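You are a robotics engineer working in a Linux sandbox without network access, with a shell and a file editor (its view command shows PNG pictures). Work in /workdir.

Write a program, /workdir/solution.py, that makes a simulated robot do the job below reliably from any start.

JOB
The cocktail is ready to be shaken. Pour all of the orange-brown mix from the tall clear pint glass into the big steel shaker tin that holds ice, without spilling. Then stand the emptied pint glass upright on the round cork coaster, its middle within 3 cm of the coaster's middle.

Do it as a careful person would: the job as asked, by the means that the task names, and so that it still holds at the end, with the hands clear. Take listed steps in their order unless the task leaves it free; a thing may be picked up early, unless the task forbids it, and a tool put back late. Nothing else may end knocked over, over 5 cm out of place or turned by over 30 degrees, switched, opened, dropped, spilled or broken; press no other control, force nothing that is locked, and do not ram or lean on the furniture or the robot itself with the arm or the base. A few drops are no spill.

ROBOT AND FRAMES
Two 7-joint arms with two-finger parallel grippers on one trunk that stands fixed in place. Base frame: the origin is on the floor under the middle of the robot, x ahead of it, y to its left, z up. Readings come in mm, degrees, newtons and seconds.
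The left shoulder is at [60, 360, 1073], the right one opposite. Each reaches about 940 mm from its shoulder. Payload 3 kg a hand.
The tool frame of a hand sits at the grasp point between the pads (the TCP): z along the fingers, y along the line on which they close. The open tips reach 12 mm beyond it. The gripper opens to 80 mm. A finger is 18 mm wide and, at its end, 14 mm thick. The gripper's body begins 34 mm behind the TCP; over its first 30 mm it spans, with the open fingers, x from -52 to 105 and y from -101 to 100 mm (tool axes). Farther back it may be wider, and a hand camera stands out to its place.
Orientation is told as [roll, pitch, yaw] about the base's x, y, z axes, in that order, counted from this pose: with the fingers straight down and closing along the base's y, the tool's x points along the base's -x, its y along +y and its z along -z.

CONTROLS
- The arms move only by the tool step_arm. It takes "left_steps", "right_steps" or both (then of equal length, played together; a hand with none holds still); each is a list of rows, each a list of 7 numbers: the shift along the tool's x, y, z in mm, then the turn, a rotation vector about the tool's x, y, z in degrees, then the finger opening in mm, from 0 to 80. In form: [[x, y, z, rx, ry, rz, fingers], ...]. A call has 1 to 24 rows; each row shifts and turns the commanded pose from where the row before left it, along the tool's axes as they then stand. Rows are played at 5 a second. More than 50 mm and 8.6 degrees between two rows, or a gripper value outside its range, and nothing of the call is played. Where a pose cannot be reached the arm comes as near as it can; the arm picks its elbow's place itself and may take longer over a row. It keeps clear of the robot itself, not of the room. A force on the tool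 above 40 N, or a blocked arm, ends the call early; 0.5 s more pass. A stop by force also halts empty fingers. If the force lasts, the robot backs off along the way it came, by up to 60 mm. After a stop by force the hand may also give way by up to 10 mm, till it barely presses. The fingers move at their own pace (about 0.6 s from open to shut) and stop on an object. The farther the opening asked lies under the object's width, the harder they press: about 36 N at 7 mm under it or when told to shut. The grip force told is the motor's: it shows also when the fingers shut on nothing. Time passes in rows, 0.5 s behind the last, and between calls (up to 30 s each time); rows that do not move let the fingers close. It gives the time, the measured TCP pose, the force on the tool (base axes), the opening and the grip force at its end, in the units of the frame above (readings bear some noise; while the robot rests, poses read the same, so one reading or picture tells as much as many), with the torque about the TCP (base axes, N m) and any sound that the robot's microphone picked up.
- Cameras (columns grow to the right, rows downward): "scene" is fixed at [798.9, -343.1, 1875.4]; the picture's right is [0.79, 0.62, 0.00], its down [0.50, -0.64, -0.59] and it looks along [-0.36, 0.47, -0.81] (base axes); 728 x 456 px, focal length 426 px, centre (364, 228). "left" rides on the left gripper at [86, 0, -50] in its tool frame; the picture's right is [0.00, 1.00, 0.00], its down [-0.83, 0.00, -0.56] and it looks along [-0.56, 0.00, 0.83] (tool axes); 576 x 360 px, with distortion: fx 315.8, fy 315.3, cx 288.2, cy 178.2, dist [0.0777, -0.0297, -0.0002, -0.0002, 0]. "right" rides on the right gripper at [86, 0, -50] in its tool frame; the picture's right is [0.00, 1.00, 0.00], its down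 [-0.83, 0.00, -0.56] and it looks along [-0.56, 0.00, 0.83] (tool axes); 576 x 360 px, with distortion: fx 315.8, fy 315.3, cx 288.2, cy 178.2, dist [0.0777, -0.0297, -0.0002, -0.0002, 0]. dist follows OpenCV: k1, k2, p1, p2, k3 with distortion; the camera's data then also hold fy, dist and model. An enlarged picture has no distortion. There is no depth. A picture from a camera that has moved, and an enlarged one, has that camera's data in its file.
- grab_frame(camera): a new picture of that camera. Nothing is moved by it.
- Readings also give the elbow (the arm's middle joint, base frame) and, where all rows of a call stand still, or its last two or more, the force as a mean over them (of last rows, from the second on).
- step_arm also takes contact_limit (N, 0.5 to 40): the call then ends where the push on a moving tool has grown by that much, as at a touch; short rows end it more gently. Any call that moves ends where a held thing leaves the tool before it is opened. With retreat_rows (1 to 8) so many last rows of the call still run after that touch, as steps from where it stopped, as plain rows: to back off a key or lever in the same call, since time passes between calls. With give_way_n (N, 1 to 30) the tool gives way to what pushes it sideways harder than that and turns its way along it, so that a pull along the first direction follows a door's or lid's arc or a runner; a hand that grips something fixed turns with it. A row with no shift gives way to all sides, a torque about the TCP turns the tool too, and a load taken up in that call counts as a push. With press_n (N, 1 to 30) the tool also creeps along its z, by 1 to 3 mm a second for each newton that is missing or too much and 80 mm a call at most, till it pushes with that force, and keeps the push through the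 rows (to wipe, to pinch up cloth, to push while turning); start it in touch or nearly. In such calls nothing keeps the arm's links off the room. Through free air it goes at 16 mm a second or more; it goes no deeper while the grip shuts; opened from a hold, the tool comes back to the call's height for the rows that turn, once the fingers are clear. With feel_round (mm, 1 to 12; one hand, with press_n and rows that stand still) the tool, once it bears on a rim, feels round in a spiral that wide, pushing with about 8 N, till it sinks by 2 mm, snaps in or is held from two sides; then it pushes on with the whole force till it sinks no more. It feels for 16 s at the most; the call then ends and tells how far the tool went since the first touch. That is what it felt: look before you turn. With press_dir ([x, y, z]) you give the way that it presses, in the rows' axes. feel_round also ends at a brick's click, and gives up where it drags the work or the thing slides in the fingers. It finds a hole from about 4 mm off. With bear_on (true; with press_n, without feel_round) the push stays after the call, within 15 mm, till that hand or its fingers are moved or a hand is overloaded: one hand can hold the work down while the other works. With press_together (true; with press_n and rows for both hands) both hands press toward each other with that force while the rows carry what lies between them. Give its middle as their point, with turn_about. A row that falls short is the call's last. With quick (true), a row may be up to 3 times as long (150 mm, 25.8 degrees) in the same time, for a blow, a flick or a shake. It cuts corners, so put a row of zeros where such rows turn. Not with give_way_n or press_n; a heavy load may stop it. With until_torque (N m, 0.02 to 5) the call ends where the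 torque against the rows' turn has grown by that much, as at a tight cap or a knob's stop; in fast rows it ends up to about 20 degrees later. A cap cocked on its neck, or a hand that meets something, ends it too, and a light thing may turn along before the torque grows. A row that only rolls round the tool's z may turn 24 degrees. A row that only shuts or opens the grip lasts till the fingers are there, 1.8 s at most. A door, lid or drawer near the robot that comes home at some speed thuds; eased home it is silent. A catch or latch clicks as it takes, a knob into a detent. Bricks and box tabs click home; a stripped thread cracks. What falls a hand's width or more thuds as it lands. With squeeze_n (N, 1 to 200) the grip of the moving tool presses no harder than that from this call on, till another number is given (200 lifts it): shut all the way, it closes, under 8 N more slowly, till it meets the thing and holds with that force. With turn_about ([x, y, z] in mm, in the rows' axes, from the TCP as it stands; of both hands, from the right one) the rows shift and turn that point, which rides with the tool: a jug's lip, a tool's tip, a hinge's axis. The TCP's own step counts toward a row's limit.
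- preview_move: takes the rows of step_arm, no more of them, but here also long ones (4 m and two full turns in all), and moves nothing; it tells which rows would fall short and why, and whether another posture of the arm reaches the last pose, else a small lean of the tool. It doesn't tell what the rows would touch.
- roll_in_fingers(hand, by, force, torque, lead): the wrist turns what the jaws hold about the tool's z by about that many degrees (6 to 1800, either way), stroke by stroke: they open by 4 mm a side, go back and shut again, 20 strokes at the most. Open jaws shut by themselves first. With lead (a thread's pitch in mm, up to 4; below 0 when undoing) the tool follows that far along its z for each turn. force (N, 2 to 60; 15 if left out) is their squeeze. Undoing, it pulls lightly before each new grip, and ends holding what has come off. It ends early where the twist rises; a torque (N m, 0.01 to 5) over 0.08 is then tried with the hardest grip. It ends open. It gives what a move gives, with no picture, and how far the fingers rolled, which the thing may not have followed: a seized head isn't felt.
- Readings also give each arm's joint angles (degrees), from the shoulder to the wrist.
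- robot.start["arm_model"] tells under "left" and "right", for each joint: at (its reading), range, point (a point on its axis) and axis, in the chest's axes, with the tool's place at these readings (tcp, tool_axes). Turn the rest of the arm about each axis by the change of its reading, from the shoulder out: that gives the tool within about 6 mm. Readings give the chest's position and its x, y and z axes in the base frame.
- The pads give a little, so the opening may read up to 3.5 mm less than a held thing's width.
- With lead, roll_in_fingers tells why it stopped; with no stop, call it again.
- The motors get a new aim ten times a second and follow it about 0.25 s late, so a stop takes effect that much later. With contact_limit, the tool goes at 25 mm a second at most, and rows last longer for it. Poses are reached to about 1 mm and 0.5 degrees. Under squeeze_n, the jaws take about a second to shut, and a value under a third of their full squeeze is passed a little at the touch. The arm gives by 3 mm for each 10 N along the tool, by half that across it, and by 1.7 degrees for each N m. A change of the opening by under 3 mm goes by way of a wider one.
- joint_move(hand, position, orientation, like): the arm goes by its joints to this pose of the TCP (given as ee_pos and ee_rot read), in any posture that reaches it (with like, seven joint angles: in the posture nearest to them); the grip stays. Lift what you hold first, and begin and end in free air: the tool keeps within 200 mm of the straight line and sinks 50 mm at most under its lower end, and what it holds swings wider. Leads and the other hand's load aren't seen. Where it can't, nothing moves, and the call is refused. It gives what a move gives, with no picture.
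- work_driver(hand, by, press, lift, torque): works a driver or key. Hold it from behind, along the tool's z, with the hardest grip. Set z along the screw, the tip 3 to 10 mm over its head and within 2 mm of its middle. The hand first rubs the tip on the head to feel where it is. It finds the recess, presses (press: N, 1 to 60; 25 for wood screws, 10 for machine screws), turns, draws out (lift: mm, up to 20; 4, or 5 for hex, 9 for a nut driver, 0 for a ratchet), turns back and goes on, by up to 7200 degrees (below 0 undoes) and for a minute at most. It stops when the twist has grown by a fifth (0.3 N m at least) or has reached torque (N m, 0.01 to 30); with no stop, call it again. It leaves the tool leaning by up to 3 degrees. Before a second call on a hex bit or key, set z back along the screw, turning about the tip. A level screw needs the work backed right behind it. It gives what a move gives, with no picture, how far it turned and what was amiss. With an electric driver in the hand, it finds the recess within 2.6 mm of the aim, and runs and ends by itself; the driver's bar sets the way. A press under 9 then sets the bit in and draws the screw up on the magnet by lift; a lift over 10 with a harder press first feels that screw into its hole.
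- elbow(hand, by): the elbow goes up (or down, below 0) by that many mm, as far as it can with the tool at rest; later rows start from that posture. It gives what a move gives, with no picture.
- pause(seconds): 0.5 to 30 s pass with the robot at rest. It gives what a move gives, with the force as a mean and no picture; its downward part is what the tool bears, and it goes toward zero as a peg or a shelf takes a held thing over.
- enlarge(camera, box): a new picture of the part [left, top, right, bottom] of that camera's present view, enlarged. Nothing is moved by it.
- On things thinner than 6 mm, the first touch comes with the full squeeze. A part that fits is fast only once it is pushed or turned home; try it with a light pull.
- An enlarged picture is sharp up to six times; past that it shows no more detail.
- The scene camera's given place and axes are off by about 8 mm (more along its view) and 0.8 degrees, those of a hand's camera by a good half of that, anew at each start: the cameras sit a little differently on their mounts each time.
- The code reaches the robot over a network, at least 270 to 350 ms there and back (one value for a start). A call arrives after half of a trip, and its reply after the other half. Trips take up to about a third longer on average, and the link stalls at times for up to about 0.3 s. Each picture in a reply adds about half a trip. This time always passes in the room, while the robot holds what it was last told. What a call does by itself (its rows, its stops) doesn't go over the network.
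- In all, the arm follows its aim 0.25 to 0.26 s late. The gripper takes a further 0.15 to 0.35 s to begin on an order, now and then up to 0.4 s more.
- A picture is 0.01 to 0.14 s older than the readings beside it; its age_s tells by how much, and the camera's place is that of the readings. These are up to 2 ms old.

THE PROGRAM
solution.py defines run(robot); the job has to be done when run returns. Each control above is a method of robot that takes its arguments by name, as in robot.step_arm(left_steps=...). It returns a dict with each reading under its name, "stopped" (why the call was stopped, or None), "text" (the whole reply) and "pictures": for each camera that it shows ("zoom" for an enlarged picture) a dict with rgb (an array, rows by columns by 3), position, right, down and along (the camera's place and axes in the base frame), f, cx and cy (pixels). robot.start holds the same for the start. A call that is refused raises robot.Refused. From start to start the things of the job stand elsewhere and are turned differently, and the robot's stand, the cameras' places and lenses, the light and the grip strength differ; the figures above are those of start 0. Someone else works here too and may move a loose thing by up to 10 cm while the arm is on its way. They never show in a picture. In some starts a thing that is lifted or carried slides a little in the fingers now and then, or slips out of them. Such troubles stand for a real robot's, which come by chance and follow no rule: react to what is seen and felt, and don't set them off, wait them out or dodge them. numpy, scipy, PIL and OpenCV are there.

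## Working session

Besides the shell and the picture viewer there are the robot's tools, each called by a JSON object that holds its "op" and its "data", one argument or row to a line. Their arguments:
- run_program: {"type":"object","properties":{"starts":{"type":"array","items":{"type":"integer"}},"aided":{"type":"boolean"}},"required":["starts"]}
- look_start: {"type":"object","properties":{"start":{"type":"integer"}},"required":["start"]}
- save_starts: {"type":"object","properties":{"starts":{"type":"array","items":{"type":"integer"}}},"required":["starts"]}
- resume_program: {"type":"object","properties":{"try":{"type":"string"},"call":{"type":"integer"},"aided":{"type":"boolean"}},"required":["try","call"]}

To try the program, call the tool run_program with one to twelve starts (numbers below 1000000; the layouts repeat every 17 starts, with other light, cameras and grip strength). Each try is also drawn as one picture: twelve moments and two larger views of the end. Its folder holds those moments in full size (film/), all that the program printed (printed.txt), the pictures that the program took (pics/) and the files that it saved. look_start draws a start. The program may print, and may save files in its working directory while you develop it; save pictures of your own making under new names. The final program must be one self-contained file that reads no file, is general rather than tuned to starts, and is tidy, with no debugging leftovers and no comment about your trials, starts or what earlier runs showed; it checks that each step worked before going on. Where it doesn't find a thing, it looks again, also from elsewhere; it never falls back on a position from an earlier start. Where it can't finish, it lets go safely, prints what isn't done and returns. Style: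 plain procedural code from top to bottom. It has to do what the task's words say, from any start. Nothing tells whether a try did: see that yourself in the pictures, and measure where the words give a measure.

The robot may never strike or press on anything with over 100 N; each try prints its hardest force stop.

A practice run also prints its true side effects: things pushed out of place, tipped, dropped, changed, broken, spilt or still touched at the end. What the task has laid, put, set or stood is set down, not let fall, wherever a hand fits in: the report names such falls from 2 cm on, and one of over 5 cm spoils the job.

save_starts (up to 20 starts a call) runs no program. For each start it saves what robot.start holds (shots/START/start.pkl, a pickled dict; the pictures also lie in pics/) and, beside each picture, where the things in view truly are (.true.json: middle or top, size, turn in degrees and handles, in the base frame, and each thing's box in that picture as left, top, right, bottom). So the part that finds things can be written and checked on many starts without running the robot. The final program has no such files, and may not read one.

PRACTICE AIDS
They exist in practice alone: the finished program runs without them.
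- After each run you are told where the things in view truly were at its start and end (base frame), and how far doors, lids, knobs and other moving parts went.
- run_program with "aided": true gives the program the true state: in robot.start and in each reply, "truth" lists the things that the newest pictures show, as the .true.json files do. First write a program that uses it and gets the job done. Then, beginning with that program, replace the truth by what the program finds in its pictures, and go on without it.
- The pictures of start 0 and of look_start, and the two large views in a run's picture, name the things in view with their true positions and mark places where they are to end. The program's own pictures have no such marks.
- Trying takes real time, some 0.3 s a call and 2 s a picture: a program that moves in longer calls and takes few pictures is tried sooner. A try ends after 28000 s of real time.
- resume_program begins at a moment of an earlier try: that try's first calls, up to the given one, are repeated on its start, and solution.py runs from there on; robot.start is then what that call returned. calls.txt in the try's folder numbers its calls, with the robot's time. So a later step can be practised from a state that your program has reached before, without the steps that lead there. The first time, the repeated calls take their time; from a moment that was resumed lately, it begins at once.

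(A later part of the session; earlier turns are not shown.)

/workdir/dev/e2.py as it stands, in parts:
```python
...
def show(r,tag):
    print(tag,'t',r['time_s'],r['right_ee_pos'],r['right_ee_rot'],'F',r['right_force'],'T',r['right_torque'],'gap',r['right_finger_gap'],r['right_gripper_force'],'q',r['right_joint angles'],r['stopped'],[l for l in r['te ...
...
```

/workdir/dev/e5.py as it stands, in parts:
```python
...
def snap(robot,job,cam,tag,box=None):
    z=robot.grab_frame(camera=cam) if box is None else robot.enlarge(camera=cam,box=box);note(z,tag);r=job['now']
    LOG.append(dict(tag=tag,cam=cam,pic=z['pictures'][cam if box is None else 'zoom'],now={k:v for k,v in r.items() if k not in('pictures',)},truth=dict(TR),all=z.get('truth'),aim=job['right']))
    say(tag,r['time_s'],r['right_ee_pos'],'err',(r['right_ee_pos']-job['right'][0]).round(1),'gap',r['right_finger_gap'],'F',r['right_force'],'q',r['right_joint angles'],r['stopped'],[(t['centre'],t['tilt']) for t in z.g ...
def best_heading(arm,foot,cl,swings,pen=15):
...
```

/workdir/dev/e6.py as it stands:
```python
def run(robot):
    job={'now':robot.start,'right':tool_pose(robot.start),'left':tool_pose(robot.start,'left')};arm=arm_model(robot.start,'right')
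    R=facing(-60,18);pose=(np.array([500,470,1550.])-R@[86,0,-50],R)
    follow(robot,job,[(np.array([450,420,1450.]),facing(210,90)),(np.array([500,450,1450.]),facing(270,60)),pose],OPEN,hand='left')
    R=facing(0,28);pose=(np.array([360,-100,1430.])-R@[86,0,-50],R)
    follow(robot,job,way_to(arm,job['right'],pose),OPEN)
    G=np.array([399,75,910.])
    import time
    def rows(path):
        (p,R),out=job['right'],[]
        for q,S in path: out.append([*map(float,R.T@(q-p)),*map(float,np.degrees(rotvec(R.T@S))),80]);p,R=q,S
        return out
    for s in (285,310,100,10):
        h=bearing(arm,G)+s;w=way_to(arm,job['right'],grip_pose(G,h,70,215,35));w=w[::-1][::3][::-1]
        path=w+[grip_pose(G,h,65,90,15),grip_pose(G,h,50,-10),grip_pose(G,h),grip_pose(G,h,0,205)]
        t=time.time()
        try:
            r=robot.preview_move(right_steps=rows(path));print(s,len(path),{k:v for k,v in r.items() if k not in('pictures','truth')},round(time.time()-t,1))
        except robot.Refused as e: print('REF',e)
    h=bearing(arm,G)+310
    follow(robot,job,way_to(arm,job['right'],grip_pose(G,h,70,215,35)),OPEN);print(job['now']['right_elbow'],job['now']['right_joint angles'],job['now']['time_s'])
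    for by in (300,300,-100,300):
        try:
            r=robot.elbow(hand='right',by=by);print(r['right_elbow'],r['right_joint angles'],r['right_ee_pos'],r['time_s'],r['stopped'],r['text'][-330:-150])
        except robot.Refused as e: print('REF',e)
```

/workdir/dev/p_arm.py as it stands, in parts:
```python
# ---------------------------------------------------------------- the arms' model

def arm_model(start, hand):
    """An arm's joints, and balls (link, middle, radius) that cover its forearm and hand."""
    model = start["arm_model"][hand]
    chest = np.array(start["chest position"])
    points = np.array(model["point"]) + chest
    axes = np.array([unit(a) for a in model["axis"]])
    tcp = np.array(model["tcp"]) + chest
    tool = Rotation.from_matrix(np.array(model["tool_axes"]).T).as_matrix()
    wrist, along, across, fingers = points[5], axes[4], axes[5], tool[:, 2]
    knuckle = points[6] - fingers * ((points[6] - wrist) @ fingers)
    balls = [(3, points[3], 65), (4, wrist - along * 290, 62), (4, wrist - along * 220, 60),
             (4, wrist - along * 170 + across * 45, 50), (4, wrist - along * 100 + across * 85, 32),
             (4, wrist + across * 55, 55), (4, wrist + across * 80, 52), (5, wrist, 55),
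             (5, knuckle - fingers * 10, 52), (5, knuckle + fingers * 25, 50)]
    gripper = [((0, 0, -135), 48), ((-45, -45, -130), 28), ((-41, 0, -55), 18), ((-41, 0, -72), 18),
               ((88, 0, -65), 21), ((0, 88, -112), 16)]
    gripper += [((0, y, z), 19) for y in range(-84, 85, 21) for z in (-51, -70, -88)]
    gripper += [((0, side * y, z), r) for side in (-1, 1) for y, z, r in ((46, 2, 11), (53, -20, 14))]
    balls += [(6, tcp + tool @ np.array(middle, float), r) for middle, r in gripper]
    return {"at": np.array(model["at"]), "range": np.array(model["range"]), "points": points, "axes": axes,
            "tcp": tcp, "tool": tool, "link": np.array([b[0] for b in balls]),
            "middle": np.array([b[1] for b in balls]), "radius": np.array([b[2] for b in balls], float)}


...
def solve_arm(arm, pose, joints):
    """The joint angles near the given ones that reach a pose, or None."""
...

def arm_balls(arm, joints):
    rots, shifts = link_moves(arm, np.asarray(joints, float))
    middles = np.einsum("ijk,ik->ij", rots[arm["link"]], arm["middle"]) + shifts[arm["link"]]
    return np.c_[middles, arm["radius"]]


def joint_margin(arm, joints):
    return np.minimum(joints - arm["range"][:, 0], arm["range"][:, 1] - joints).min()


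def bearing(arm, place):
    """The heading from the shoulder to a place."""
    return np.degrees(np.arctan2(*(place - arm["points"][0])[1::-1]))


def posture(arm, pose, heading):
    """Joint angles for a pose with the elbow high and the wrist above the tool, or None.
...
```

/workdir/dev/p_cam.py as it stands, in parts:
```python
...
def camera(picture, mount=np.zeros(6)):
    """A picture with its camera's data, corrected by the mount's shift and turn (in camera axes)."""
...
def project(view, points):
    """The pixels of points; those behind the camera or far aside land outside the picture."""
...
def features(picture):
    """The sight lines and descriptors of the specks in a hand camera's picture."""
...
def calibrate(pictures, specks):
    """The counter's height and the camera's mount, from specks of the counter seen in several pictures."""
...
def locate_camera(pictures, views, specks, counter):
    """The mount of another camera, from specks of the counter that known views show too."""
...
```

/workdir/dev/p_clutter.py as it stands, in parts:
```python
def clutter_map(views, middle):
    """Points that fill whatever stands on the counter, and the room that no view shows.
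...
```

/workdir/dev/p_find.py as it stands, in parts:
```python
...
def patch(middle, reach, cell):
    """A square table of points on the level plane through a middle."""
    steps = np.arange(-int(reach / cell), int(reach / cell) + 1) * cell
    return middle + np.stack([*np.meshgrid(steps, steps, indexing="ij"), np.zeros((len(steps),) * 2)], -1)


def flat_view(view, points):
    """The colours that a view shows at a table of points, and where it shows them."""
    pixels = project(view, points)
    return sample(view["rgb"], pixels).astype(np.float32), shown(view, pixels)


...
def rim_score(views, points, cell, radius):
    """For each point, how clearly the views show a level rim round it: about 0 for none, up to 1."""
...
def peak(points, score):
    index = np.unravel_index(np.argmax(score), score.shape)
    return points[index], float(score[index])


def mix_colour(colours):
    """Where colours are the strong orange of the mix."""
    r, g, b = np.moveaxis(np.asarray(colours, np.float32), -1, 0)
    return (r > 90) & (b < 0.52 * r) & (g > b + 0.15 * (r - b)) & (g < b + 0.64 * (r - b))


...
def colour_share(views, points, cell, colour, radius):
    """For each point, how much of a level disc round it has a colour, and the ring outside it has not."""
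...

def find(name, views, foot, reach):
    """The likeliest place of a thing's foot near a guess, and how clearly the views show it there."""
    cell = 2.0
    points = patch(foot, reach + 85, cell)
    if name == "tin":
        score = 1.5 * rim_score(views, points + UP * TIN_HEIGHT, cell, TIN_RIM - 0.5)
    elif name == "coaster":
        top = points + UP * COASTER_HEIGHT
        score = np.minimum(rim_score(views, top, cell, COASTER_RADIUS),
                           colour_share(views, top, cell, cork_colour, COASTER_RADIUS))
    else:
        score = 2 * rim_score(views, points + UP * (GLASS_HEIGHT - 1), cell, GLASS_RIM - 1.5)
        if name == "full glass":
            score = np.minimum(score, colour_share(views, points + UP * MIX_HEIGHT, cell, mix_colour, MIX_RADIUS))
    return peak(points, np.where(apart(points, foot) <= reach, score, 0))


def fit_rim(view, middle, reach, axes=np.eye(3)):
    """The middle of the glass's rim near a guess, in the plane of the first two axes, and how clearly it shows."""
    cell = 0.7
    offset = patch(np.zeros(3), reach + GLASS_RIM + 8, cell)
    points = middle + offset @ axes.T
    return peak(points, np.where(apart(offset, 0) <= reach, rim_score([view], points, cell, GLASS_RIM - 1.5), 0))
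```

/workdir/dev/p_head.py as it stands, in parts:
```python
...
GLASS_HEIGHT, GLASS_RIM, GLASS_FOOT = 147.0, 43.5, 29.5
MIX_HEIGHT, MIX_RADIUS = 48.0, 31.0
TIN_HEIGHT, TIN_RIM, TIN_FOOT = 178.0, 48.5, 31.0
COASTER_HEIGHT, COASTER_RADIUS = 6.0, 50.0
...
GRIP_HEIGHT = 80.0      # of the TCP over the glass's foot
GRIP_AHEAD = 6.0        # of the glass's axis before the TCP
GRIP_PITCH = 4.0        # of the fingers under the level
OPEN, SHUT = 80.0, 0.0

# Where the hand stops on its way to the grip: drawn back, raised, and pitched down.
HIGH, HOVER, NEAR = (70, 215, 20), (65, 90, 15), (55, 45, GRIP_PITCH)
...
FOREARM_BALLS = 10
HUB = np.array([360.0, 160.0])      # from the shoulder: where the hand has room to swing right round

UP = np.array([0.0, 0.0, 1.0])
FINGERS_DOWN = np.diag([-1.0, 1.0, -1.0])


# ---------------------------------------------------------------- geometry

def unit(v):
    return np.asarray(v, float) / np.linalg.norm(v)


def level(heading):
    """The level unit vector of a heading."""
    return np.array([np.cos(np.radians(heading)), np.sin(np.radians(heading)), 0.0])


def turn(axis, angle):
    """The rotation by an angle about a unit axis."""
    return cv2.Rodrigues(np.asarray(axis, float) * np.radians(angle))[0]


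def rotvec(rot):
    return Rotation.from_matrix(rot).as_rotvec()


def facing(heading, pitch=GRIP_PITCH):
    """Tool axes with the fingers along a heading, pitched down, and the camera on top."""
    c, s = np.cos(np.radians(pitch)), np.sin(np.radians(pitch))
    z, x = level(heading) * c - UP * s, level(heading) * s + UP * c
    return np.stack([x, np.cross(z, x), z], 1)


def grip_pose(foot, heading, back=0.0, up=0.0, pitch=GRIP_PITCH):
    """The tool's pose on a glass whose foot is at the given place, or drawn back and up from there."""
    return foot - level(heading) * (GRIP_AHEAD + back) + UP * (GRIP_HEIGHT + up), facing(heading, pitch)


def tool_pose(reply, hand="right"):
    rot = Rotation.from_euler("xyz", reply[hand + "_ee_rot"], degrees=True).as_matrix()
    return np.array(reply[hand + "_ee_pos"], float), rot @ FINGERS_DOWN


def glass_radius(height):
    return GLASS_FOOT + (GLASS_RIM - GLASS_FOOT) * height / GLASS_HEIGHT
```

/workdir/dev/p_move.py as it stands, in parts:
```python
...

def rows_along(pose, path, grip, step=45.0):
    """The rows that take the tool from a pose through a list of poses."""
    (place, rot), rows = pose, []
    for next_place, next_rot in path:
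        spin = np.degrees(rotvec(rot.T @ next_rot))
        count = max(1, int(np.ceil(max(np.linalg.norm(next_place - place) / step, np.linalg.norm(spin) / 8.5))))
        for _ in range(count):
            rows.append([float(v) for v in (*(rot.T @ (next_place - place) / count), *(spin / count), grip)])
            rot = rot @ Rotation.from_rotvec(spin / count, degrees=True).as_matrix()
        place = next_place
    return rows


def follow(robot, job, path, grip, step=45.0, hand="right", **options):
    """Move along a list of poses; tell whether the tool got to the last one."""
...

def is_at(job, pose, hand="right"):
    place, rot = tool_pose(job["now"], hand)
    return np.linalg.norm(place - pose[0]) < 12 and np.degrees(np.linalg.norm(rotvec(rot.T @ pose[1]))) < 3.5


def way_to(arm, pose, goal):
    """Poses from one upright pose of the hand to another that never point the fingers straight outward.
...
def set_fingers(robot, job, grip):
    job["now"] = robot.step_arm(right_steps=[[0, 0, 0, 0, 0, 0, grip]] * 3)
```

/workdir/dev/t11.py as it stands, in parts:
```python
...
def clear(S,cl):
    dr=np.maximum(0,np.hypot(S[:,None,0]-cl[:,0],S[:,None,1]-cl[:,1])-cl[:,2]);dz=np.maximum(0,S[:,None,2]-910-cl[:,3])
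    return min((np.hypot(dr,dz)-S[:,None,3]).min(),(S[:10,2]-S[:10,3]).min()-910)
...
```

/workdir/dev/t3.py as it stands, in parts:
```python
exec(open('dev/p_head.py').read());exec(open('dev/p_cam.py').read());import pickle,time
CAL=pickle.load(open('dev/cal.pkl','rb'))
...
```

```bash
cd /workdir; python3 - <<'E'
s=open('dev/p_head.py').read()
a=s.index("# Where the hand stops");b=s.index("UP = np.array")
s=s[:a]+'''HUB = np.array([360.0, 160.0])      # from the shoulder: where the hand has room to swing right round

# Where the hand stops on its way to the grip: drawn back, raised, and pitched down.
HIGH, HOVER, NEAR = (70, 215, 30), (65, 90, 15), (55, 45, GRIP_PITCH)
LOW, UNDER, GRIP = (55, -11, GRIP_PITCH), (0, -11, GRIP_PITCH), (0, 0, GRIP_PITCH)
CARRY_HEIGHT = 205.0    # of the glass's foot

# The pour, in degrees of tilt: slowly while the mix stays in, then briskly so that it leaves the lip cleanly.
POISED, EMPTIED = 60, 135
TILT_IN = range(0, POISED + 1, 4)
TILT_OVER = (64, 70, 78, 86, 94, 102, 110, 118, 126, 132, EMPTIED)
POUR_SWINGS = (328, 320, 335, 312, 304, 296)    # headings from the bearing at which the wrist can roll that far

# Places of the hand cameras (x, y, z, heading, pitch). The left one keeps watch while the right hand works.
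CAMERA_IN_TOOL = np.array([86.0, 0.0, -50.0])
SURVEY = [(400, -260, 1430, -15, 56), (620, -260, 1430, -45, 56), (620, 60, 1430, -10, 56),
          (430, 220, 1430, 25, 50), (380, 20, 1430, 15, 56), (360, -100, 1430, 0, 28)]
TO_WATCH = [(376, 377, 1500, 210, 90), (500, 400, 1536, 270, 60)]
WATCH = (500, 470, 1550, -60, 18)
LOOKOUTS = [(650, 450, 1550, -80, 20), (400, 400, 1550, -45, 22)]

LIKELY = 0.3            # the least score of a sighting
SAME_PLACE = 12.0       # sightings nearer together than this agree
TRIES = 4

'''+s[b:]
open('dev/p_head.py','w').write(s)

s=open('dev/p_head.py').read()
s=s.replace('''def tool_pose(''','''def camera_pose(x, y, z, heading, pitch):
    """The tool's pose that brings its camera to a place."""
    return np.array([x, y, z], float) - facing(heading, pitch) @ CAMERA_IN_TOOL, facing(heading, pitch)


def tool_pose(''')
s=s.replace('''def level(heading)''','''def apart(a, b):
    """The level distance between places."""
    return np.linalg.norm((np.asarray(a) - b)[..., :2], axis=-1)


def level(heading)''')
s=s[:s.index("def glass_radius")]
s=s.replace('''OPEN, SHUT = 80.0, 0.0

HUB''','''OPEN, SHUT = 80.0, 0.0
HUB''')
s=s.replace("TIN_HEIGHT, TIN_RIM, TIN_FOOT = 178.0, 48.5, 31.0","TIN_HEIGHT, TIN_RIM = 178.0, 48.5")
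open('dev/p_head.py','w').write(s)

s=open('dev/p_find.py').read()
a=s.index("def find(");b=s.index("def fit_rim")
s=s[:a]+'''def mix_score(views, points, cell):
    """For each point, how clearly the views show the mix in a glass that stands there."""
    return colour_share(views, points + UP * MIX_HEIGHT, cell, mix_colour, MIX_RADIUS)


def find(name, views, foot, reach, full):
    """The likeliest place of a thing's foot near a guess, and how clearly the views show it there."""
    cell = 2.0
    points = patch(foot, reach + 85, cell)
    if name == "tin":
        score = 1.5 * rim_score(views, points + UP * TIN_HEIGHT, cell, TIN_RIM - 0.5)
    elif name == "coaster":
        top = points + UP * COASTER_HEIGHT
        score = np.minimum(rim_score(views, top, cell, COASTER_RADIUS),
                           colour_share(views, top, cell, cork_colour, COASTER_RADIUS))
    else:
        score = 2 * rim_score(views, points + UP * GLASS_HEIGHT, cell, GLASS_RIM - 1.5)
        if full:
            score = np.minimum(score, mix_score(views, points, cell))
    return peak(points, np.where(apart(points, foot) <= reach, score, 0))


def fit_rim(view, middle, reach, axes=np.eye(3)):
    """The middle of the glass's rim near a guess, in the plane of the first two axes, and how clearly it shows."""
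    cell = 0.7
    offset = patch(np.zeros(3), reach + GLASS_RIM + 8, cell)
    points = middle + offset @ axes.T
    score = 2 * rim_score([view], points, cell, GLASS_RIM - 1.5)
    return peak(points, np.where(apart(offset, 0) <= reach, score, 0))


'''
open('dev/p_find.py','w').write(s)

s=open('dev/p_move.py').read()
s=s.replace("def rows_along(pose, path, grip, step=45.0):","def rows_along(pose, path, grip, step, swing=8.5):").replace("np.linalg.norm(spin) / 8.5","np.linalg.norm(spin) / swing")
a=s.index("def is_at(")
s=s[:a]+'''def move(robot, job, path, grip, step=45.0):
    """Move the right hand where nothing should be in its way."""
    if not follow(robot, job, path, grip, step):
        raise RuntimeError("the hand did not get through: %s" % (job["now"]["stopped"] or "out of reach"))


def reachable(robot, job, way, stops):
    """Whether the right arm can go along a way and then through some stops."""
    path = way[::-1][::len(way) // (23 - len(stops)) + 1][::-1] + stops
    return "every row is in reach" in robot.preview_move(
        right_steps=rows_along(job["right"], path, OPEN, np.inf, np.inf))["text"]


'''+s[a:]+"\n\n"
open('dev/p_move.py','w').write(s)
E
cat > dev/p_plan.py <<'E'


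# ---------------------------------------------------------------- choosing the way in

def way_in(foot, heading):
    """The open hand's poses from high over a glass down to the grip."""
    return [grip_pose(foot, heading, *stand) for stand in (HIGH, HOVER, NEAR, LOW, UNDER, GRIP)]


def obstacles(job):
    """A search tree of the clutter and the tin."""
    tin = [job["tin"] + level(heading) * TIN_RIM + UP * height
           for heading in range(0, 360, 10) for height in np.linspace(0, TIN_HEIGHT, 12)]
    return cKDTree(np.r_[job["clutter"], tin])


def room_along(job, tree, poses, joints):
    """The least room round the arm at a list of poses, and its joints' least margin."""
    room, margin = np.inf, np.inf
    for pose in poses:
        joints = None if joints is None else solve_arm(job["arm"], pose, joints)
        if joints is None:
            return -np.inf, -np.inf
        middles, radii = arm_balls(job["arm"], joints)
        over_counter = (middles[:, 2] - radii)[job["arm"]["link"] < 6] - job["counter"]
        from_clutter = tree.query(middles, distance_upper_bound=150)[0] - radii - 6
        room = min(room, over_counter.min(), from_clutter.min())
        margin = min(margin, joint_margin(job["arm"], joints))
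    return room, margin


def headings(job, tree, foot):
    """The headings from which the hand can work on a glass at a place, with their room, the best first.

    Those to the right of the bearing are favoured, since the hand pours from that side.
    """
    ranked = []
    for swing in range(25, 340, 5):
        heading = bearing(job["arm"], foot) + swing
        poses = way_in(foot, heading)[::-1] + [grip_pose(foot, heading, 0, CARRY_HEIGHT)]
        room, margin = room_along(job, tree, poses, posture(job["arm"], poses[0], heading))
        if room > -15:
            merit = min(room, 30) + 2 * min(room - 14, 0) + 0.3 * min(margin, 25) + 15 * (swing > 180)
            ranked.append((merit, heading, room))
    return [choice[1:] for choice in sorted(ranked, reverse=True)]


def approach(robot, job, foot, blocked):
    """Bring the hand high over a place from the roomiest side that is not blocked; give the heading."""
    tree = obstacles(job)
    job["now"] = robot.elbow(hand="right", by=300)
    for heading, room in headings(job, tree, foot):
        if any(level(heading) @ level(other) > 0.97 for other in blocked):
            continue
        stops = way_in(foot, heading)
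        if job["held"]:
            stops[0] = grip_pose(foot, heading, HIGH[0], carry_height(job))
        way = way_to(job["arm"], job["right"], stops[0])
        if reachable(robot, job, way, stops[1:]):
            move(robot, job, way, SHUT if job["held"] else OPEN)
            job["now"] = robot.elbow(hand="right", by=300)
            if room_along(job, tree, stops, job["now"]["right_joint angles"])[0] > min(room, 10) - 8:
                return heading
    raise RuntimeError("the hand has no room there")


def withdraw(robot, job, foot, heading):
    """Draw the open hand back from a glass, slowly at first, and up along the way in."""
    place, rot = job["right"]
    to_go = LOW[0] + GRIP_AHEAD - (foot - place) @ level(heading)
    if to_go > 3:
        move(robot, job, [(place - level(heading) * to_go, rot)], OPEN, 5)
    high, *lower = way_in(foot, heading)[:3]
    move(robot, job, [pose for pose in lower[::-1] if pose[0][2] > place[2]] + [high], OPEN, 30)


E
cat > dev/p_main.py <<'E'
# ---------------------------------------------------------------- looking

def snap(robot, hand):
    return robot.grab_frame(camera=hand)["pictures"][hand]


def look(robot, job, hand):
    return camera(snap(robot, hand), job["mounts"][hand])


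def look_closely(robot, job, place):
    """The watching camera's view of a place, enlarged three times."""
    size = np.array(job["watch"]["rgb"].shape[1::-1])
    corner = np.clip(project(job["watch"], place) - size / 6, 0, size - size / 3)
    box = [int(v) for v in (*corner, *(corner + size / 3))]
    return camera(robot.enlarge(camera="left", box=box)["pictures"]["zoom"], job["mounts"]["left"])


def survey(robot, job):
    """Look over the counter: calibrate the hand cameras, find the things of the job and map the rest."""
    if not follow(robot, job, [camera_pose(*stand) for stand in TO_WATCH + [WATCH]], OPEN, hand="left"):
        raise RuntimeError("the left hand did not get to its lookout")
    left, right = [robot.start["pictures"]["left"], snap(robot, "left")], [robot.start["pictures"]["right"]]
    for shift in (0, 50):
        poses = [camera_pose(x + shift, y + shift, *rest) for x, y, *rest in SURVEY]
        for path in [way_to(job["arm"], job["right"], poses[0])] + [[pose] for pose in poses[1:]]:
            follow(robot, job, path, OPEN)
            right.append(snap(robot, "right"))
        specks = [features(picture) for picture in right]
        calibration = calibrate(right, specks)
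        if calibration is None:
            continue
        job["counter"], mount = calibration
        views = [camera(picture, mount) for picture in right]
        job["mounts"] = {"right": mount, "left": locate_camera(left, views, specks, job["counter"])}
        views += [camera(picture, job["mounts"]["left"]) for picture in left]
        middle = np.array([600.0, 0.0, job["counter"]])
        found = {name: find(name, views, middle, 450, True) for name in ("glass", "tin", "coaster")}
        if all(score > 1.5 * LIKELY for _, score in found.values()):
            job["watch"], job["clutter"] = views[-1], clutter_map(views, middle)
            for name, (place, _) in found.items():
                job[name] = place
                job["clutter"] = job["clutter"][apart(job["clutter"], place) > 60]
            return
    raise RuntimeError("the glass, the tin and the coaster were not all found")


def watch_from(robot, job, stand):
    if not is_at(job, camera_pose(*stand), "left"):
        follow(robot, job, [camera_pose(*stand)], OPEN, hand="left")


def look_for(robot, job, name, hand):
    """Find a thing anew, from more lookouts if need be; tell whether it stands where it stood.

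    A sighting counts once it agrees with the thing's last place or with another sighting.
    """
    places, agreed = [job[name]], False
    for side, stand in [(hand, WATCH)] + [("left", stand) for stand in [WATCH] * (hand != "left") + LOOKOUTS]:
        watch_from(robot, job, stand)
        place, score = find(name, [look(robot, job, side)], job[name], 130, job["full"])
        if score > LIKELY:
            agreed = apart(places, place).min() < SAME_PLACE
            places.append(place)
        if agreed:
            break
    watch_from(robot, job, WATCH)
    if not agreed:
        raise RuntimeError("the %s is not to be seen" % name)
    stayed = apart(places[0], places[-1]) < SAME_PLACE
    job[name] = (places[0] + places[-1]) / 2 if stayed else places[-1]
    return stayed


# ---------------------------------------------------------------- handling the glass

def sag(job):
    """How far the glass has slid down since it was gripped, told by its taper."""
    return (job["now"]["right_finger_gap"] - job["gap"]) * GLASS_HEIGHT / (2 * (GLASS_RIM - GLASS_FOOT))


def carry_height(job):
    return CARRY_HEIGHT + max(sag(job), 0)


def holds_glass(job):
    job["held"] = job["held"] and job["now"]["right_finger_gap"] > 2 * GLASS_FOOT
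    return job["held"]


def close_in(robot, job, heading, blocked):
    """Bring the open fingers round the glass, looking at each stop; tell whether all was as planned."""
    if not look_for(robot, job, "glass", "right"):
        return False
    if not follow(robot, job, [grip_pose(job["glass"], heading, *HOVER)], OPEN, contact_limit=6):
        blocked.append(heading)
        return False
    rim, score = fit_rim(look(robot, job, "right"), job["glass"] + UP * GLASS_HEIGHT, SAME_PLACE)
    if score < 2 * LIKELY:
        return False
    job["glass"], job["right"] = rim - UP * GLASS_HEIGHT, tool_pose(job["now"])
    near, low, under, grip = way_in(job["glass"], heading)[2:]
    if not follow(robot, job, [near, low], OPEN, contact_limit=6):
        blocked.append(heading)
        return False
    if job["full"]:
        points = patch(job["glass"], 90, 2.0)
        place, score = peak(points, mix_score([look(robot, job, "right")], points, 2.0))
        if score < LIKELY or apart(place, job["glass"]) > 1.5 * SAME_PLACE:
            return False
    return follow(robot, job, [under, grip], OPEN, 6, contact_limit=6)


def set_down(robot, job, foot, heading):
    """Lower the held glass till it stands, let go and draw back; tell whether it came to stand."""
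    start = grip_pose(foot, heading, 0, 28 + sag(job))
    if job["right"][0][2] > start[0][2] and not follow(robot, job, [start], SHUT, contact_limit=6):
        return False
    follow(robot, job, [grip_pose(foot, heading, 0, -26)], SHUT, 4, contact_limit=3)
    place, rot = job["right"]
    if not job["now"]["stopped"] or abs(place[2] - foot[2] - GRIP_HEIGHT - sag(job)) > 18:
        return False
    job["glass"], job["held"] = foot, False
    set_fingers(robot, job, OPEN)
    move(robot, job, [(np.r_[place[:2], min(place[2], foot[2] + GRIP_HEIGHT + UNDER[1])], rot)], OPEN, 5)
    withdraw(robot, job, foot, heading)
    return True


def take_glass(robot, job):
    """Grip the glass and lift it to carrying height; where it slides on the way, grip it anew."""
    blocked, regrips = [], 0
    for _ in range(2 * TRIES):
        heading = approach(robot, job, job["glass"], blocked)
        if close_in(robot, job, heading, blocked):
            set_fingers(robot, job, SHUT)
            job["gap"], job["held"] = job["now"]["right_finger_gap"], True
            for height, step in ((20, 8), (CARRY_HEIGHT, 25)):
                seated = (holds_glass(job) and follow(robot, job, [grip_pose(job["glass"], heading, 0, height)], SHUT, step)
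                          and holds_glass(job) and (abs(sag(job)) < 10 or regrips >= 2))
                if not seated:
                    break
            if seated:
                return
            regrips += 1
            if holds_glass(job):
                if not set_down(robot, job, job["glass"], heading):
                    raise RuntimeError("the glass could not be put back for a new grip")
                continue
            set_fingers(robot, job, OPEN)
        withdraw(robot, job, job["glass"] if job["glass"] is not None else None, heading)
    raise RuntimeError("the glass could not be gripped")
E
python3 - <<'E'
import numpy as np
exec(open('/workdir/dev/p_head.py').read())
print(np.array([450,420,1450.])+facing(210,90)@CAMERA_IN_TOOL,np.array([500,450,1450.])+facing(270,60)@CAMERA_IN_TOOL)
E
cat dev/e6.py | head -40; tail -20 runs/013_start8/calls.txt | cut -c1-220
```

```text
[ 375.52181527  377.         1500.        ] [ 500.          400.52181527 1536.30127019]
def run(robot):
    job={'now':robot.start,'right':tool_pose(robot.start),'left':tool_pose(robot.start,'left')};arm=arm_model(robot.start,'right')
    R=facing(-60,18);pose=(np.array([500,470,1550.])-R@[86,0,-50],R)
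    follow(robot,job,[(np.array([450,420,1450.]),facing(210,90)),(np.array([500,450,1450.]),facing(270,60)),pose],OPEN,hand='left')
    R=facing(0,28);pose=(np.array([360,-100,1430.])-R@[86,0,-50],R)
    follow(robot,job,way_to(arm,job['right'],pose),OPEN)
    G=np.array([399,75,910.])
    import time
    def rows(path):
        (p,R),out=job['right'],[]
        for q,S in path: out.append([*map(float,R.T@(q-p)),*map(float,np.degrees(rotvec(R.T@S))),80]);p,R=q,S
        return out
    for s in (285,310,100,10):
        h=bearing(arm,G)+s;w=way_to(arm,job['right'],grip_pose(G,h,70,215,35));w=w[::-1][::3][::-1]
        path=w+[grip_pose(G,h,65,90,15),grip_pose(G,h,50,-10),grip_pose(G,h),grip_pose(G,h,0,205)]
        t=time.time()
        try:
            r=robot.preview_move(right_steps=rows(path));print(s,len(path),{k:v for k,v in r.items() if k not in('pictures','truth')},round(time.time()-t,1))
        except robot.Refused as e: print('REF',e)
    h=bearing(arm,G)+310
    follow(robot,job,way_to(arm,job['right'],grip_pose(G,h,70,215,35)),OPEN);print(job['now']['right_elbow'],job['now']['right_joint angles'],job['now']['time_s'])
    for by in (300,300,-100,300):
        try:
            r=robot.elbow(hand='right',by=by);print(r['right_elbow'],r['right_joint angles'],r['right_ee_pos'],r['time_s'],r['stopped'],r['text'][-330:-150])
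        except robot.Refused as e: print('REF',e)
44 80.0 s grab_frame
45 84.0 s step_arm
46 87.4 s step_arm
47 87.7 s grab_frame
48 88.2 s grab_frame
49 88.7 s enlarge
50 95.9 s step_arm
51 96.2 s grab_frame
52 96.7 s grab_frame
53 99.5 s step_arm
54 99.8 s grab_frame
55 102.5 s step_arm
56 102.8 s grab_frame
57 104.8 s step_arm
58 107.0 s step_arm
59 107.3 s grab_frame
60 109.5 s step_arm
61 109.8 s grab_frame
62 111.6 s step_arm
63 111.9 s grab_frame
```

```bash
cd /workdir; python3 - <<'E'
s=open('dev/p_main.py').read()
s=s[:s.index("def take_glass")]+'''def lift(robot, job, heading, slide):
    """Shut the fingers and lift the glass to carrying height; tell whether it slid less than allowed."""
    set_fingers(robot, job, SHUT)
    job["gap"] = job["now"]["right_finger_gap"]
    job["held"] = job["gap"] > GRIP_WIDTH - 4
    for height, step in ((20, 8), (CARRY_HEIGHT, 25)):
        if not (job["held"] and follow(robot, job, [grip_pose(job["glass"], heading, 0, height)], SHUT, step)
                and holds_glass(job) and abs(sag(job)) < slide):
            return False
    return True


def take_glass(robot, job):
    """Grip the glass and lift it; where it slides on the way up, put it back and grip it anew."""
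    blocked = []
    for slide in (10, 10, 15, 20, 30, 30):
        foot = job["glass"]
        heading = approach(robot, job, foot, blocked)
        if close_in(robot, job, heading, blocked) and lift(robot, job, heading, slide):
            job["rim_ahead"] = GRIP_AHEAD
            return
        if not holds_glass(job):
            set_fingers(robot, job, OPEN)
            withdraw(robot, job, foot, heading)
        elif not set_down(robot, job, job["glass"], heading):
            break
    raise RuntimeError("the glass could not be taken")


def rise(robot, job):
    """Lift the hand straight up to carrying height."""
    place, rot = job["right"]
    height = job["counter"] + GRIP_HEIGHT + (carry_height(job) if job["held"] else CARRY_HEIGHT)
    move(robot, job, [(np.r_[place[:2], max(place[2], height)], rot)], SHUT if job["held"] else OPEN, 25)


def stand_glass(robot, job):
    """Stand the glass on the coaster and see that it stands there; if it is off, set it right."""
    blocked = []
    for _ in range(TRIES):
        if not job["held"]:
            take_glass(robot, job)
        heading = approach(robot, job, job["coaster"] + UP * COASTER_HEIGHT, blocked)
        near = grip_pose(job["coaster"], heading, NEAR[0], NEAR[1] + COASTER_HEIGHT + max(sag(job), 0))
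        if not follow(robot, job, [near], SHUT, contact_limit=6):
            blocked.append(heading)
        elif (look_for(robot, job, "coaster", "right")
              and set_down(robot, job, job["coaster"] + UP * COASTER_HEIGHT, heading)):
            look_for(robot, job, "glass", "right")
            look_for(robot, job, "coaster", "right")
            if apart(job["glass"], job["coaster"]) < 20:
                return
            continue
        check_hold(job)
        rise(robot, job)
    raise RuntimeError("the glass did not come to stand on the coaster")


# ---------------------------------------------------------------- pouring

def pour_pose(job, heading, tilt):
    """The tool's pose that brings the glass's lip over the tin as the glass tilts to the left."""
    ahead, left = level(heading), level(heading + 90)
    short = np.interp(tilt, [0, 30, 62], [100, 65, 20])
    over = np.interp(tilt, [0, 45, 75, 100, 105, 135], [70, 50, 24, 16, 16, 28]) + max(sag(job), 0) / 2
    lip = job["tin"] + UP * (TIN_HEIGHT + over) - left * short - ahead * 4
    to_lip = ahead * job["rim_ahead"] + left * GLASS_RIM + UP * (GLASS_HEIGHT - GRIP_HEIGHT - sag(job))
    roll = turn(-ahead, tilt)
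    return lip - roll @ to_lip, roll @ facing(heading)


def carry_to_tin(robot, job):
    """Bring the glass upright beside the tin, at a heading from which the hand can pour; give the heading."""
    for swing in POUR_SWINGS:
        heading = bearing(job["arm"], job["tin"]) + swing
        stops = [pour_pose(job, heading, tilt) for tilt in np.linspace(0, EMPTIED, 6)]
        above = np.r_[stops[0][0][:2], job["counter"] + GRIP_HEIGHT + carry_height(job)], stops[0][1]
        way = way_to(job["arm"], job["right"], above)
        if reachable(robot, job, way, stops):
            move(robot, job, way, SHUT)
            return heading
    raise RuntimeError("the hand cannot pour where the tin stands")


def tilt_to(robot, job, heading, tilts, step=25.0):
    return follow(robot, job, [pour_pose(job, heading, tilt) for tilt in tilts], SHUT, step) and holds_glass(job)


def tilt_back(robot, job, heading, goal):
    """Right the glass from its present tilt to a smaller one."""
    across = job["right"][1][:, 1]
    tilt = np.degrees(np.arctan2(across @ UP, across @ level(heading - 90)))
    return tilt_to(robot, job, heading, [*np.arange(tilt - 3, goal, -6), goal])


def look_into_glass(robot, job):
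    """Measure where the poised glass's rim is in the hand; tell whether the glass shows mix."""
    place, rot = tool_pose(job["now"])
    axes = rot @ facing(0).T
    foot = np.array([GRIP_AHEAD, 0, -GRIP_HEIGHT - sag(job)])
    guess = place + axes @ (foot + UP * GLASS_HEIGHT)
    view = look_closely(robot, job, guess)
    rim, score = fit_rim(view, guess, 30, axes)
    if score > 2 * LIKELY:
        job["rim_ahead"] = (rim - place) @ axes[:, 0]
    bottom = place + patch(foot + UP * 20, 22, 2.0) @ axes.T
    return mix_colour(flat_view(view, bottom)[0]).mean() > 0.15


def pour(robot, job):
    """Empty the glass into the tin, which is looked for again up to the last moment."""
    for _ in range(TRIES):
        heading = carry_to_tin(robot, job)
        if not look_for(robot, job, "tin", "left"):
            continue
        planned = dict(job)
        try:
            if tilt_to(robot, job, heading, TILT_IN):
                look_into_glass(robot, job)
                if (tilt_to(robot, job, heading, [POISED], 5) and look_for(robot, job, "tin", "left")
                        and tilt_to(robot, job, heading, TILT_OVER)):
                    job["now"] = robot.pause(seconds=2)
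                    job["full"] = not tilt_back(robot, job, heading, POISED) or look_into_glass(robot, job)
        finally:
            tilt_back(robot, job, heading, 0)
            rise(robot, job)
        if not job["full"]:
            return
    raise RuntimeError("the glass could not be emptied")


# ---------------------------------------------------------------- the job

def let_go(robot, job):
    """Stand a held glass back where it was taken from, and leave the hand open and clear."""
    if "counter" in job:
        holds_glass(job)
        rise(robot, job)
    if job["held"] and not set_down(robot, job, job["glass"], approach(robot, job, job["glass"], [])):
        raise RuntimeError("the glass found no footing")


def run(robot):
    start = robot.start
    job = {"now": start, "arm": arm_model(start), "right": tool_pose(start), "left": tool_pose(start, "left"),
           "held": False, "full": True}
    try:
        survey(robot, job)
        take_glass(robot, job)
        pour(robot, job)
        stand_glass(robot, job)
        print("The mix is in the tin and the glass stands on the coaster.")
    except (RuntimeError, robot.Refused) as trouble:
        print("Not done: %sstanding the glass on the coaster (%s)." % ("pouring the mix, " * job["full"], trouble))
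        try:
            let_go(robot, job)
        except (RuntimeError, robot.Refused) as trouble:
            print("Not done: letting go (%s)." % trouble)
'''
open('dev/p_main.py','w').write(s)
E
```

```text
(no output)
```

```bash
cd /workdir; python3 - <<'E'
s=open('dev/p_plan.py').read()
s=s[:s.index("def withdraw")]
open('dev/p_plan.py','w').write(s)
s=open('dev/p_main.py').read()
s=s[:s.index("# ---------------------------------------------------------------- handling the glass")]+'''# ---------------------------------------------------------------- handling the glass

def sag(job):
    """How far the glass has slid down since it was gripped, told by its taper."""
    return (job["now"]["right_finger_gap"] - job["gap"]) * GLASS_HEIGHT / (2 * (GLASS_RIM - GLASS_FOOT))


def carry_height(job):
    return CARRY_HEIGHT + (max(sag(job), 0) if job["held"] else 0)


def holds_glass(job):
    """Whether the glass is in the fingers; once it has left them, it is to be sought below them."""
    if job["held"] and job["now"]["right_finger_gap"] < 2 * GLASS_FOOT:
        job["held"], job["glass"] = False, np.r_[job["right"][0][:2], job["counter"]]
    return job["held"]


def rise(robot, job):
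    """Take the hand up to carrying height. An empty one opens and first draws back from the glass."""
    place, rot = job["right"]
    if not holds_glass(job):
        set_fingers(robot, job, OPEN)
        ahead = np.cross(UP, rot[:, 1])
        to_go = np.clip(LOW[0] + GRIP_AHEAD - (job["glass"] - place) @ ahead, 0, LOW[0])
        if place[2] < job["counter"] + GLASS_HEIGHT + 20:
            place = place - ahead * to_go
            move(robot, job, [(place, rot)], OPEN, 5)
    height = max(place[2], job["counter"] + GRIP_HEIGHT + carry_height(job))
    move(robot, job, [(np.r_[place[:2], height], rot)], SHUT if job["held"] else OPEN, 25)


def close_in(robot, job, heading, blocked):
    """Bring the open fingers round the glass, looking at each stop; tell whether all was as planned."""
    if not look_for(robot, job, "glass", "right"):
        return False
    if not follow(robot, job, [grip_pose(job["glass"], heading, *HOVER)], OPEN, contact_limit=6):
        blocked.append(heading)
        return False
    rim, score = fit_rim(look(robot, job, "right"), job["glass"] + UP * GLASS_HEIGHT, SAME_PLACE)
    if score < 2 * LIKELY:
        return False
    job["glass"], job["right"] = rim - UP * GLASS_HEIGHT, tool_pose(job["now"])
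    near, low, under, grip = way_in(job["glass"], heading)[2:]
    if not follow(robot, job, [near, low], OPEN, contact_limit=6):
        blocked.append(heading)
        return False
    if job["full"]:
        points = patch(job["glass"], 90, 2.0)
        place, score = peak(points, mix_score([look(robot, job, "right")], points, 2.0))
        if score < LIKELY or apart(place, job["glass"]) > 1.5 * SAME_PLACE:
            return False
    return follow(robot, job, [under, grip], OPEN, 6, contact_limit=6)


def lift(robot, job, heading, slide):
    """Shut the fingers and lift the glass to carrying height; tell whether it slid less than allowed."""
    set_fingers(robot, job, SHUT)
    job["gap"], job["rim_ahead"] = job["now"]["right_finger_gap"], GRIP_AHEAD
    job["held"] = job["gap"] > GRIP_WIDTH - 4
    for height, step in ((20, 8), (CARRY_HEIGHT, 25)):
        if not (job["held"] and follow(robot, job, [grip_pose(job["glass"], heading, 0, height)], SHUT, step)
                and holds_glass(job) and abs(sag(job)) < slide):
            return False
    return True


def set_down(robot, job, foot, heading):
    """Lower the held glass till it stands and open the fingers; tell whether it came to stand."""
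    above = grip_pose(foot, heading, 0, 28 + sag(job))
    if job["right"][0][2] > above[0][2] and not follow(robot, job, [above], SHUT, contact_limit=6):
        return False
    follow(robot, job, [grip_pose(foot, heading, 0, -26)], SHUT, 4, contact_limit=3)
    place, rot = job["right"]
    if not job["now"]["stopped"] or abs(place[2] - foot[2] - GRIP_HEIGHT - sag(job)) > 18:
        return False
    job["glass"], job["held"] = foot, False
    set_fingers(robot, job, OPEN)
    # Lower down the glass is narrower, which gives the fingers room to leave it.
    move(robot, job, [(np.r_[place[:2], min(place[2], foot[2] + GRIP_HEIGHT + UNDER[1])], rot)], OPEN, 5)
    return True


def take_glass(robot, job):
    """Grip the glass and lift it; where it slides on the way up, put it back and grip it anew."""
    blocked = []
    for slide in (10, 10, 15, 20, 30, 30):
        heading = approach(robot, job, job["glass"], blocked)
        if close_in(robot, job, heading, blocked) and lift(robot, job, heading, slide):
            return
        if holds_glass(job) and not set_down(robot, job, job["glass"], heading) and holds_glass(job):
            break
        rise(robot, job)
    raise RuntimeError("the glass could not be taken")


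def stand_glass(robot, job):
    """Stand the glass on the coaster and see that it stands there; if it is off, set it right."""
    blocked = []
    for _ in range(TRIES):
        if not job["held"]:
            take_glass(robot, job)
        heading = approach(robot, job, job["coaster"] + UP * COASTER_HEIGHT, blocked)
        near = grip_pose(job["coaster"], heading, NEAR[0], NEAR[1] + COASTER_HEIGHT + max(sag(job), 0))
        if not follow(robot, job, [near], SHUT, contact_limit=6):
            blocked.append(heading)
        elif look_for(robot, job, "coaster", "right"):
            set_down(robot, job, job["coaster"] + UP * COASTER_HEIGHT, heading)
        rise(robot, job)
        if not job["held"]:
            move(robot, job, [grip_pose(job["glass"], heading, *HIGH)], OPEN)
            look_for(robot, job, "glass", "right")
            look_for(robot, job, "coaster", "right")
            if apart(job["glass"], job["coaster"]) < 20:
                return
    raise RuntimeError("the glass did not come to stand on the coaster")


# ---------------------------------------------------------------- pouring

def pour_pose(job, aim, tilt):
    """The tool's pose that brings the glass's lip over the tin as the glass tilts to the left.

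    An aim is the tin's place and the hand's heading.
    """
    tin, heading = aim
    ahead, left = level(heading), level(heading + 90)
    short = np.interp(tilt, [0, 30, 62], [100, 65, 20])
    over = np.interp(tilt, [0, 45, 75, 100, 105, 135], [70, 50, 24, 16, 16, 28]) + max(sag(job), 0) / 2
    lip = tin + UP * (TIN_HEIGHT + over) - left * short - ahead * 4
    to_lip = ahead * job["rim_ahead"] + left * GLASS_RIM + UP * (GLASS_HEIGHT - GRIP_HEIGHT - sag(job))
    roll = turn(-ahead, tilt)
    return lip - roll @ to_lip, roll @ facing(heading)


def carry_to_tin(robot, job):
    """Bring the glass upright beside the tin, at a heading from which the hand can pour; give the heading."""
    for swing in POUR_SWINGS:
        heading = bearing(job["arm"], job["tin"]) + swing
        stops = [pour_pose(job, (job["tin"], heading), tilt) for tilt in np.linspace(0, EMPTIED, 6)]
        above = np.r_[stops[0][0][:2], job["counter"] + GRIP_HEIGHT + carry_height(job)], stops[0][1]
        way = way_to(job["arm"], job["right"], above)
        if reachable(robot, job, way, stops):
            move(robot, job, way, SHUT)
            return heading
    raise RuntimeError("the hand cannot pour where the tin stands")


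def tilt_through(robot, job, aim, tilts, step=25.0):
    return holds_glass(job) and follow(robot, job, [pour_pose(job, aim, tilt) for tilt in tilts], SHUT, step)


def tilt_back(robot, job, aim, goal):
    """Right the glass from its present tilt to a smaller one."""
    across = job["right"][1][:, 1]
    tilt = np.degrees(np.arctan2(across @ UP, across @ level(aim[1] - 90)))
    return tilt_through(robot, job, aim, [*np.arange(tilt - 3, goal, -6), goal])


def look_into_glass(robot, job):
    """Measure where the poised glass's rim is in the hand; tell whether the glass shows mix."""
    place, rot = tool_pose(job["now"])
    axes = rot @ facing(0).T
    foot = np.array([GRIP_AHEAD, 0, -GRIP_HEIGHT - sag(job)])
    guess = place + axes @ (foot + UP * GLASS_HEIGHT)
    view = look_closely(robot, job, guess)
    rim, score = fit_rim(view, guess, 30, axes)
    if score > 2 * LIKELY:
        job["rim_ahead"] = (rim - place) @ axes[:, 0]
    bottom = place + patch(foot + UP * 20, 22, 2.0) @ axes.T
    return mix_colour(flat_view(view, bottom)[0]).mean() > 0.15


def pour_once(robot, job, aim):
    """Poise the glass, line it up with the tin and tip it out; tell whether it is empty then."""
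    if not tilt_through(robot, job, aim, TILT_IN):
        return False
    look_into_glass(robot, job)
    if not (tilt_through(robot, job, aim, [POISED], 5) and look_for(robot, job, "tin", "left")
            and tilt_through(robot, job, aim, TILT_OVER)):
        return False
    job["now"] = robot.pause(seconds=2)
    return tilt_back(robot, job, aim, POISED) and not look_into_glass(robot, job)


def pour(robot, job):
    """Empty the glass into the tin, and end with it upright at carrying height."""
    for _ in range(TRIES):
        heading = carry_to_tin(robot, job)
        if look_for(robot, job, "tin", "left"):
            aim = job["tin"], heading
            try:
                job["full"] = not pour_once(robot, job, aim)
            finally:
                tilt_back(robot, job, aim, 0)
            rise(robot, job)
        if not job["held"]:
            raise RuntimeError("the glass slipped out of the fingers")
        if not job["full"]:
            return
    raise RuntimeError("the glass could not be emptied")


# ---------------------------------------------------------------- the job

def let_go(robot, job):
    """Stand a held glass back where it was taken from, and leave the hand open and clear."""
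    rise(robot, job)
    if job["held"]:
        set_down(robot, job, job["glass"], approach(robot, job, job["glass"], []))
        rise(robot, job)
    if job["held"]:
        raise RuntimeError("the glass found no footing")


def run(robot):
    job = {"now": robot.start, "arm": arm_model(robot.start), "held": False, "full": True,
           "right": tool_pose(robot.start), "left": tool_pose(robot.start, "left")}
    try:
        survey(robot, job)
        take_glass(robot, job)
        pour(robot, job)
        stand_glass(robot, job)
        print("The mix is in the tin and the glass stands on the coaster.")
    except (RuntimeError, robot.Refused) as trouble:
        print("Not done: %sstanding the glass on the coaster (%s)." % ("pouring the mix, " * job["full"], trouble))
        try:
            if "glass" in job:
                let_go(robot, job)
        except (RuntimeError, robot.Refused) as trouble:
            print("Not done: letting go (%s)." % trouble)
'''
open('dev/p_main.py','w').write(s)

s=open('dev/p_head.py').read()
s=s.replace("GRIP_PITCH = 4.0 ","GRIP_WIDTH = 75.5       # of the glass between the pads\nGRIP_PITCH = 4.0 ")
open('dev/p_head.py','w').write(s)

s=open('dev/p_arm.py').read()
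s=s.replace('''def arm_model(start, hand):
    """An arm's joints, and balls (link, middle, radius) that cover its forearm and hand."""
    model = start["arm_model"][hand]''','''def arm_model(start):
    """The right arm's joints, and balls (link, middle, radius) that cover it from the elbow to the fingers' roots."""
    model = start["arm_model"]["right"]''').replace("the arms' model","the arm's model")
s=s.replace('''    gripper += [((0, side * y, z), r) for side in (-1, 1) for y, z, r in ((46, 2, 11), (53, -20, 14))]\n''','')
s=s.replace('''def arm_balls(arm, joints):
''','''def arm_balls(arm, joints):
    """The middles and radii of the balls that cover the arm."""
''').replace('''    return np.c_[middles, arm["radius"]]''','''    return middles, arm["radius"]''')
open('dev/p_arm.py','w').write(s)
E
cat > dev/dbg.py <<'E'


# ======== development logging
import pickle, time
LOG=[];TXT=open('log.txt','w');JOB={}
def say(*a): print(*a,file=TXT,flush=True)
def _r(v):
    if isinstance(v,(tuple,list)): return [_r(x) for x in v]
    if isinstance(v,(np.ndarray,float,np.floating)): return np.round(v,2).tolist()
    return v
def _wrap(name,show=lambda a:''):
    f=globals()[name]
    def g(*a,**k):
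        job=next((x for x in a if isinstance(x,dict) and 'now' in x),None)
        if job: JOB['j']=job
        r=f(*a,**k);n=JOB['j']['now']
        say('%5.1f'%n['time_s'],name,show(a),'->',_r(r) if not isinstance(r,dict) else '',*(['gap',n['right_finger_gap'],'err',_r(n['right_ee_pos']-JOB['j']['right'][0]),n['stopped']] if job else []))
        if isinstance(r,dict) and 'rgb' in r: LOG.append(dict(tag='%d'%n['time_s'],cam=name if len(a)<3 or not isinstance(a[2],str) else a[2],pic=r,now={k:v for k,v in n.items() if k!='pictures'},job={k:v for k,v in JOB['j'].items() if k in('glass','tin','coaster','gap','rim_ahead','right','counter')}))
        return r
    globals()[name]=g
_wrap('follow',lambda a:(len(a[2]),_r(a[2][-1][0])));_wrap('find',lambda a:a[0]);_wrap('fit_rim',lambda a:_r(a[1]));_wrap('look',lambda a:a[2]);_wrap('look_closely')
_wrap('approach',lambda a:'bearing %.0f'%bearing(a[1]['arm'],a[2]))
for _n in('reachable','look_for','close_in','lift','set_down','look_into_glass','carry_to_tin','survey'): _wrap(_n)
_headings=headings
def headings(job,tree,foot):
    r=_headings(job,tree,foot);say('headings',[(round(h-bearing(job['arm'],foot)),round(m)) for h,m in r[:5]]);return r
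_run=run
def run(robot):
    try: _run(robot)
    finally: pickle.dump(dict(log=LOG),open('log.pkl','wb'))
E
cat > dev/build.sh <<'E'
cd /workdir/dev
cat p_head.py p_arm.py p_move.py p_cam.py p_find.py p_clutter.py p_plan.py p_main.py > final.py
if [ "$1" = dbg ]; then cat final.py dbg.py > ../solution.py; else cp final.py ../solution.py; fi
python3 -m py_compile ../solution.py && wc -l ../solution.py
E
sh dev/build.sh dbg; rm -rf __pycache__
```

```text
922 ../solution.py
```

{"op": "run_program", "data": {
  "starts": [8]
}}

```text
start 8: the program ran to its end; ended at 189 s after 77 calls; force stops 0; side effects: none; picture: runs/015_start8/film.png
truly, at the start (base frame, mm): pint mixing glass middle [522.0, -34.0, 983.0], turned -101.0 degrees; steel shaker tin middle [675.0, 215.0, 999.0], turned 90.0 degrees; coaster middle [599.0, -193.0, 913.0], turned -117.0 degrees; bottle cap middle [430.0, 428.0, 1163.0], turned 68.0 degrees
truly, at the end (base frame, mm): pint mixing glass middle [595.0, -195.0, 989.0], turned -159.0 degrees; steel shaker tin middle [675.0, 215.0, 999.0], turned 90.0 degrees; coaster middle [600.0, -193.0, 913.0], turned -117.0 degrees; bottle cap middle [530.0, 478.0, 1206.0], turned 60.0 degrees; bottle cap middle [430.0, 428.0, 1163.0], turned 68.0 degrees; syrup shot glass middle [481.0, -211.0, 943.0], turned 62.0 degrees; small rocks glass middle [434.0, -156.0, 949.0], turned 102.0 degrees; bottle cap middle [415.0, 538.0, 1136.0], turned 75.0 degrees; ice cube middle [657.0, 192.0, 1040.0], turned -133.0 degrees; ice cube middle [647.0, 215.0, 1034.0], turned -155.0 degrees; ice cube middle [667.0, 219.0, 1049.0], turned 171.0 degrees; ice cube middle [689.0, 193.0, 1008.0], turned -48.0 degrees; small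 rocks glass middle [438.0, -345.0, 949.0], turned 120.0 degrees; ice cube middle [681.0, 219.0, 1029.0], turned 42.0 degrees; ice cube middle [701.0, 219.0, 1019.0], turned 53.0 degrees; red bitter shot glass middle [505.0, 161.0, 943.0], turned 82.0 degrees
The mix is in the tin and the glass stands on the coaster.
```

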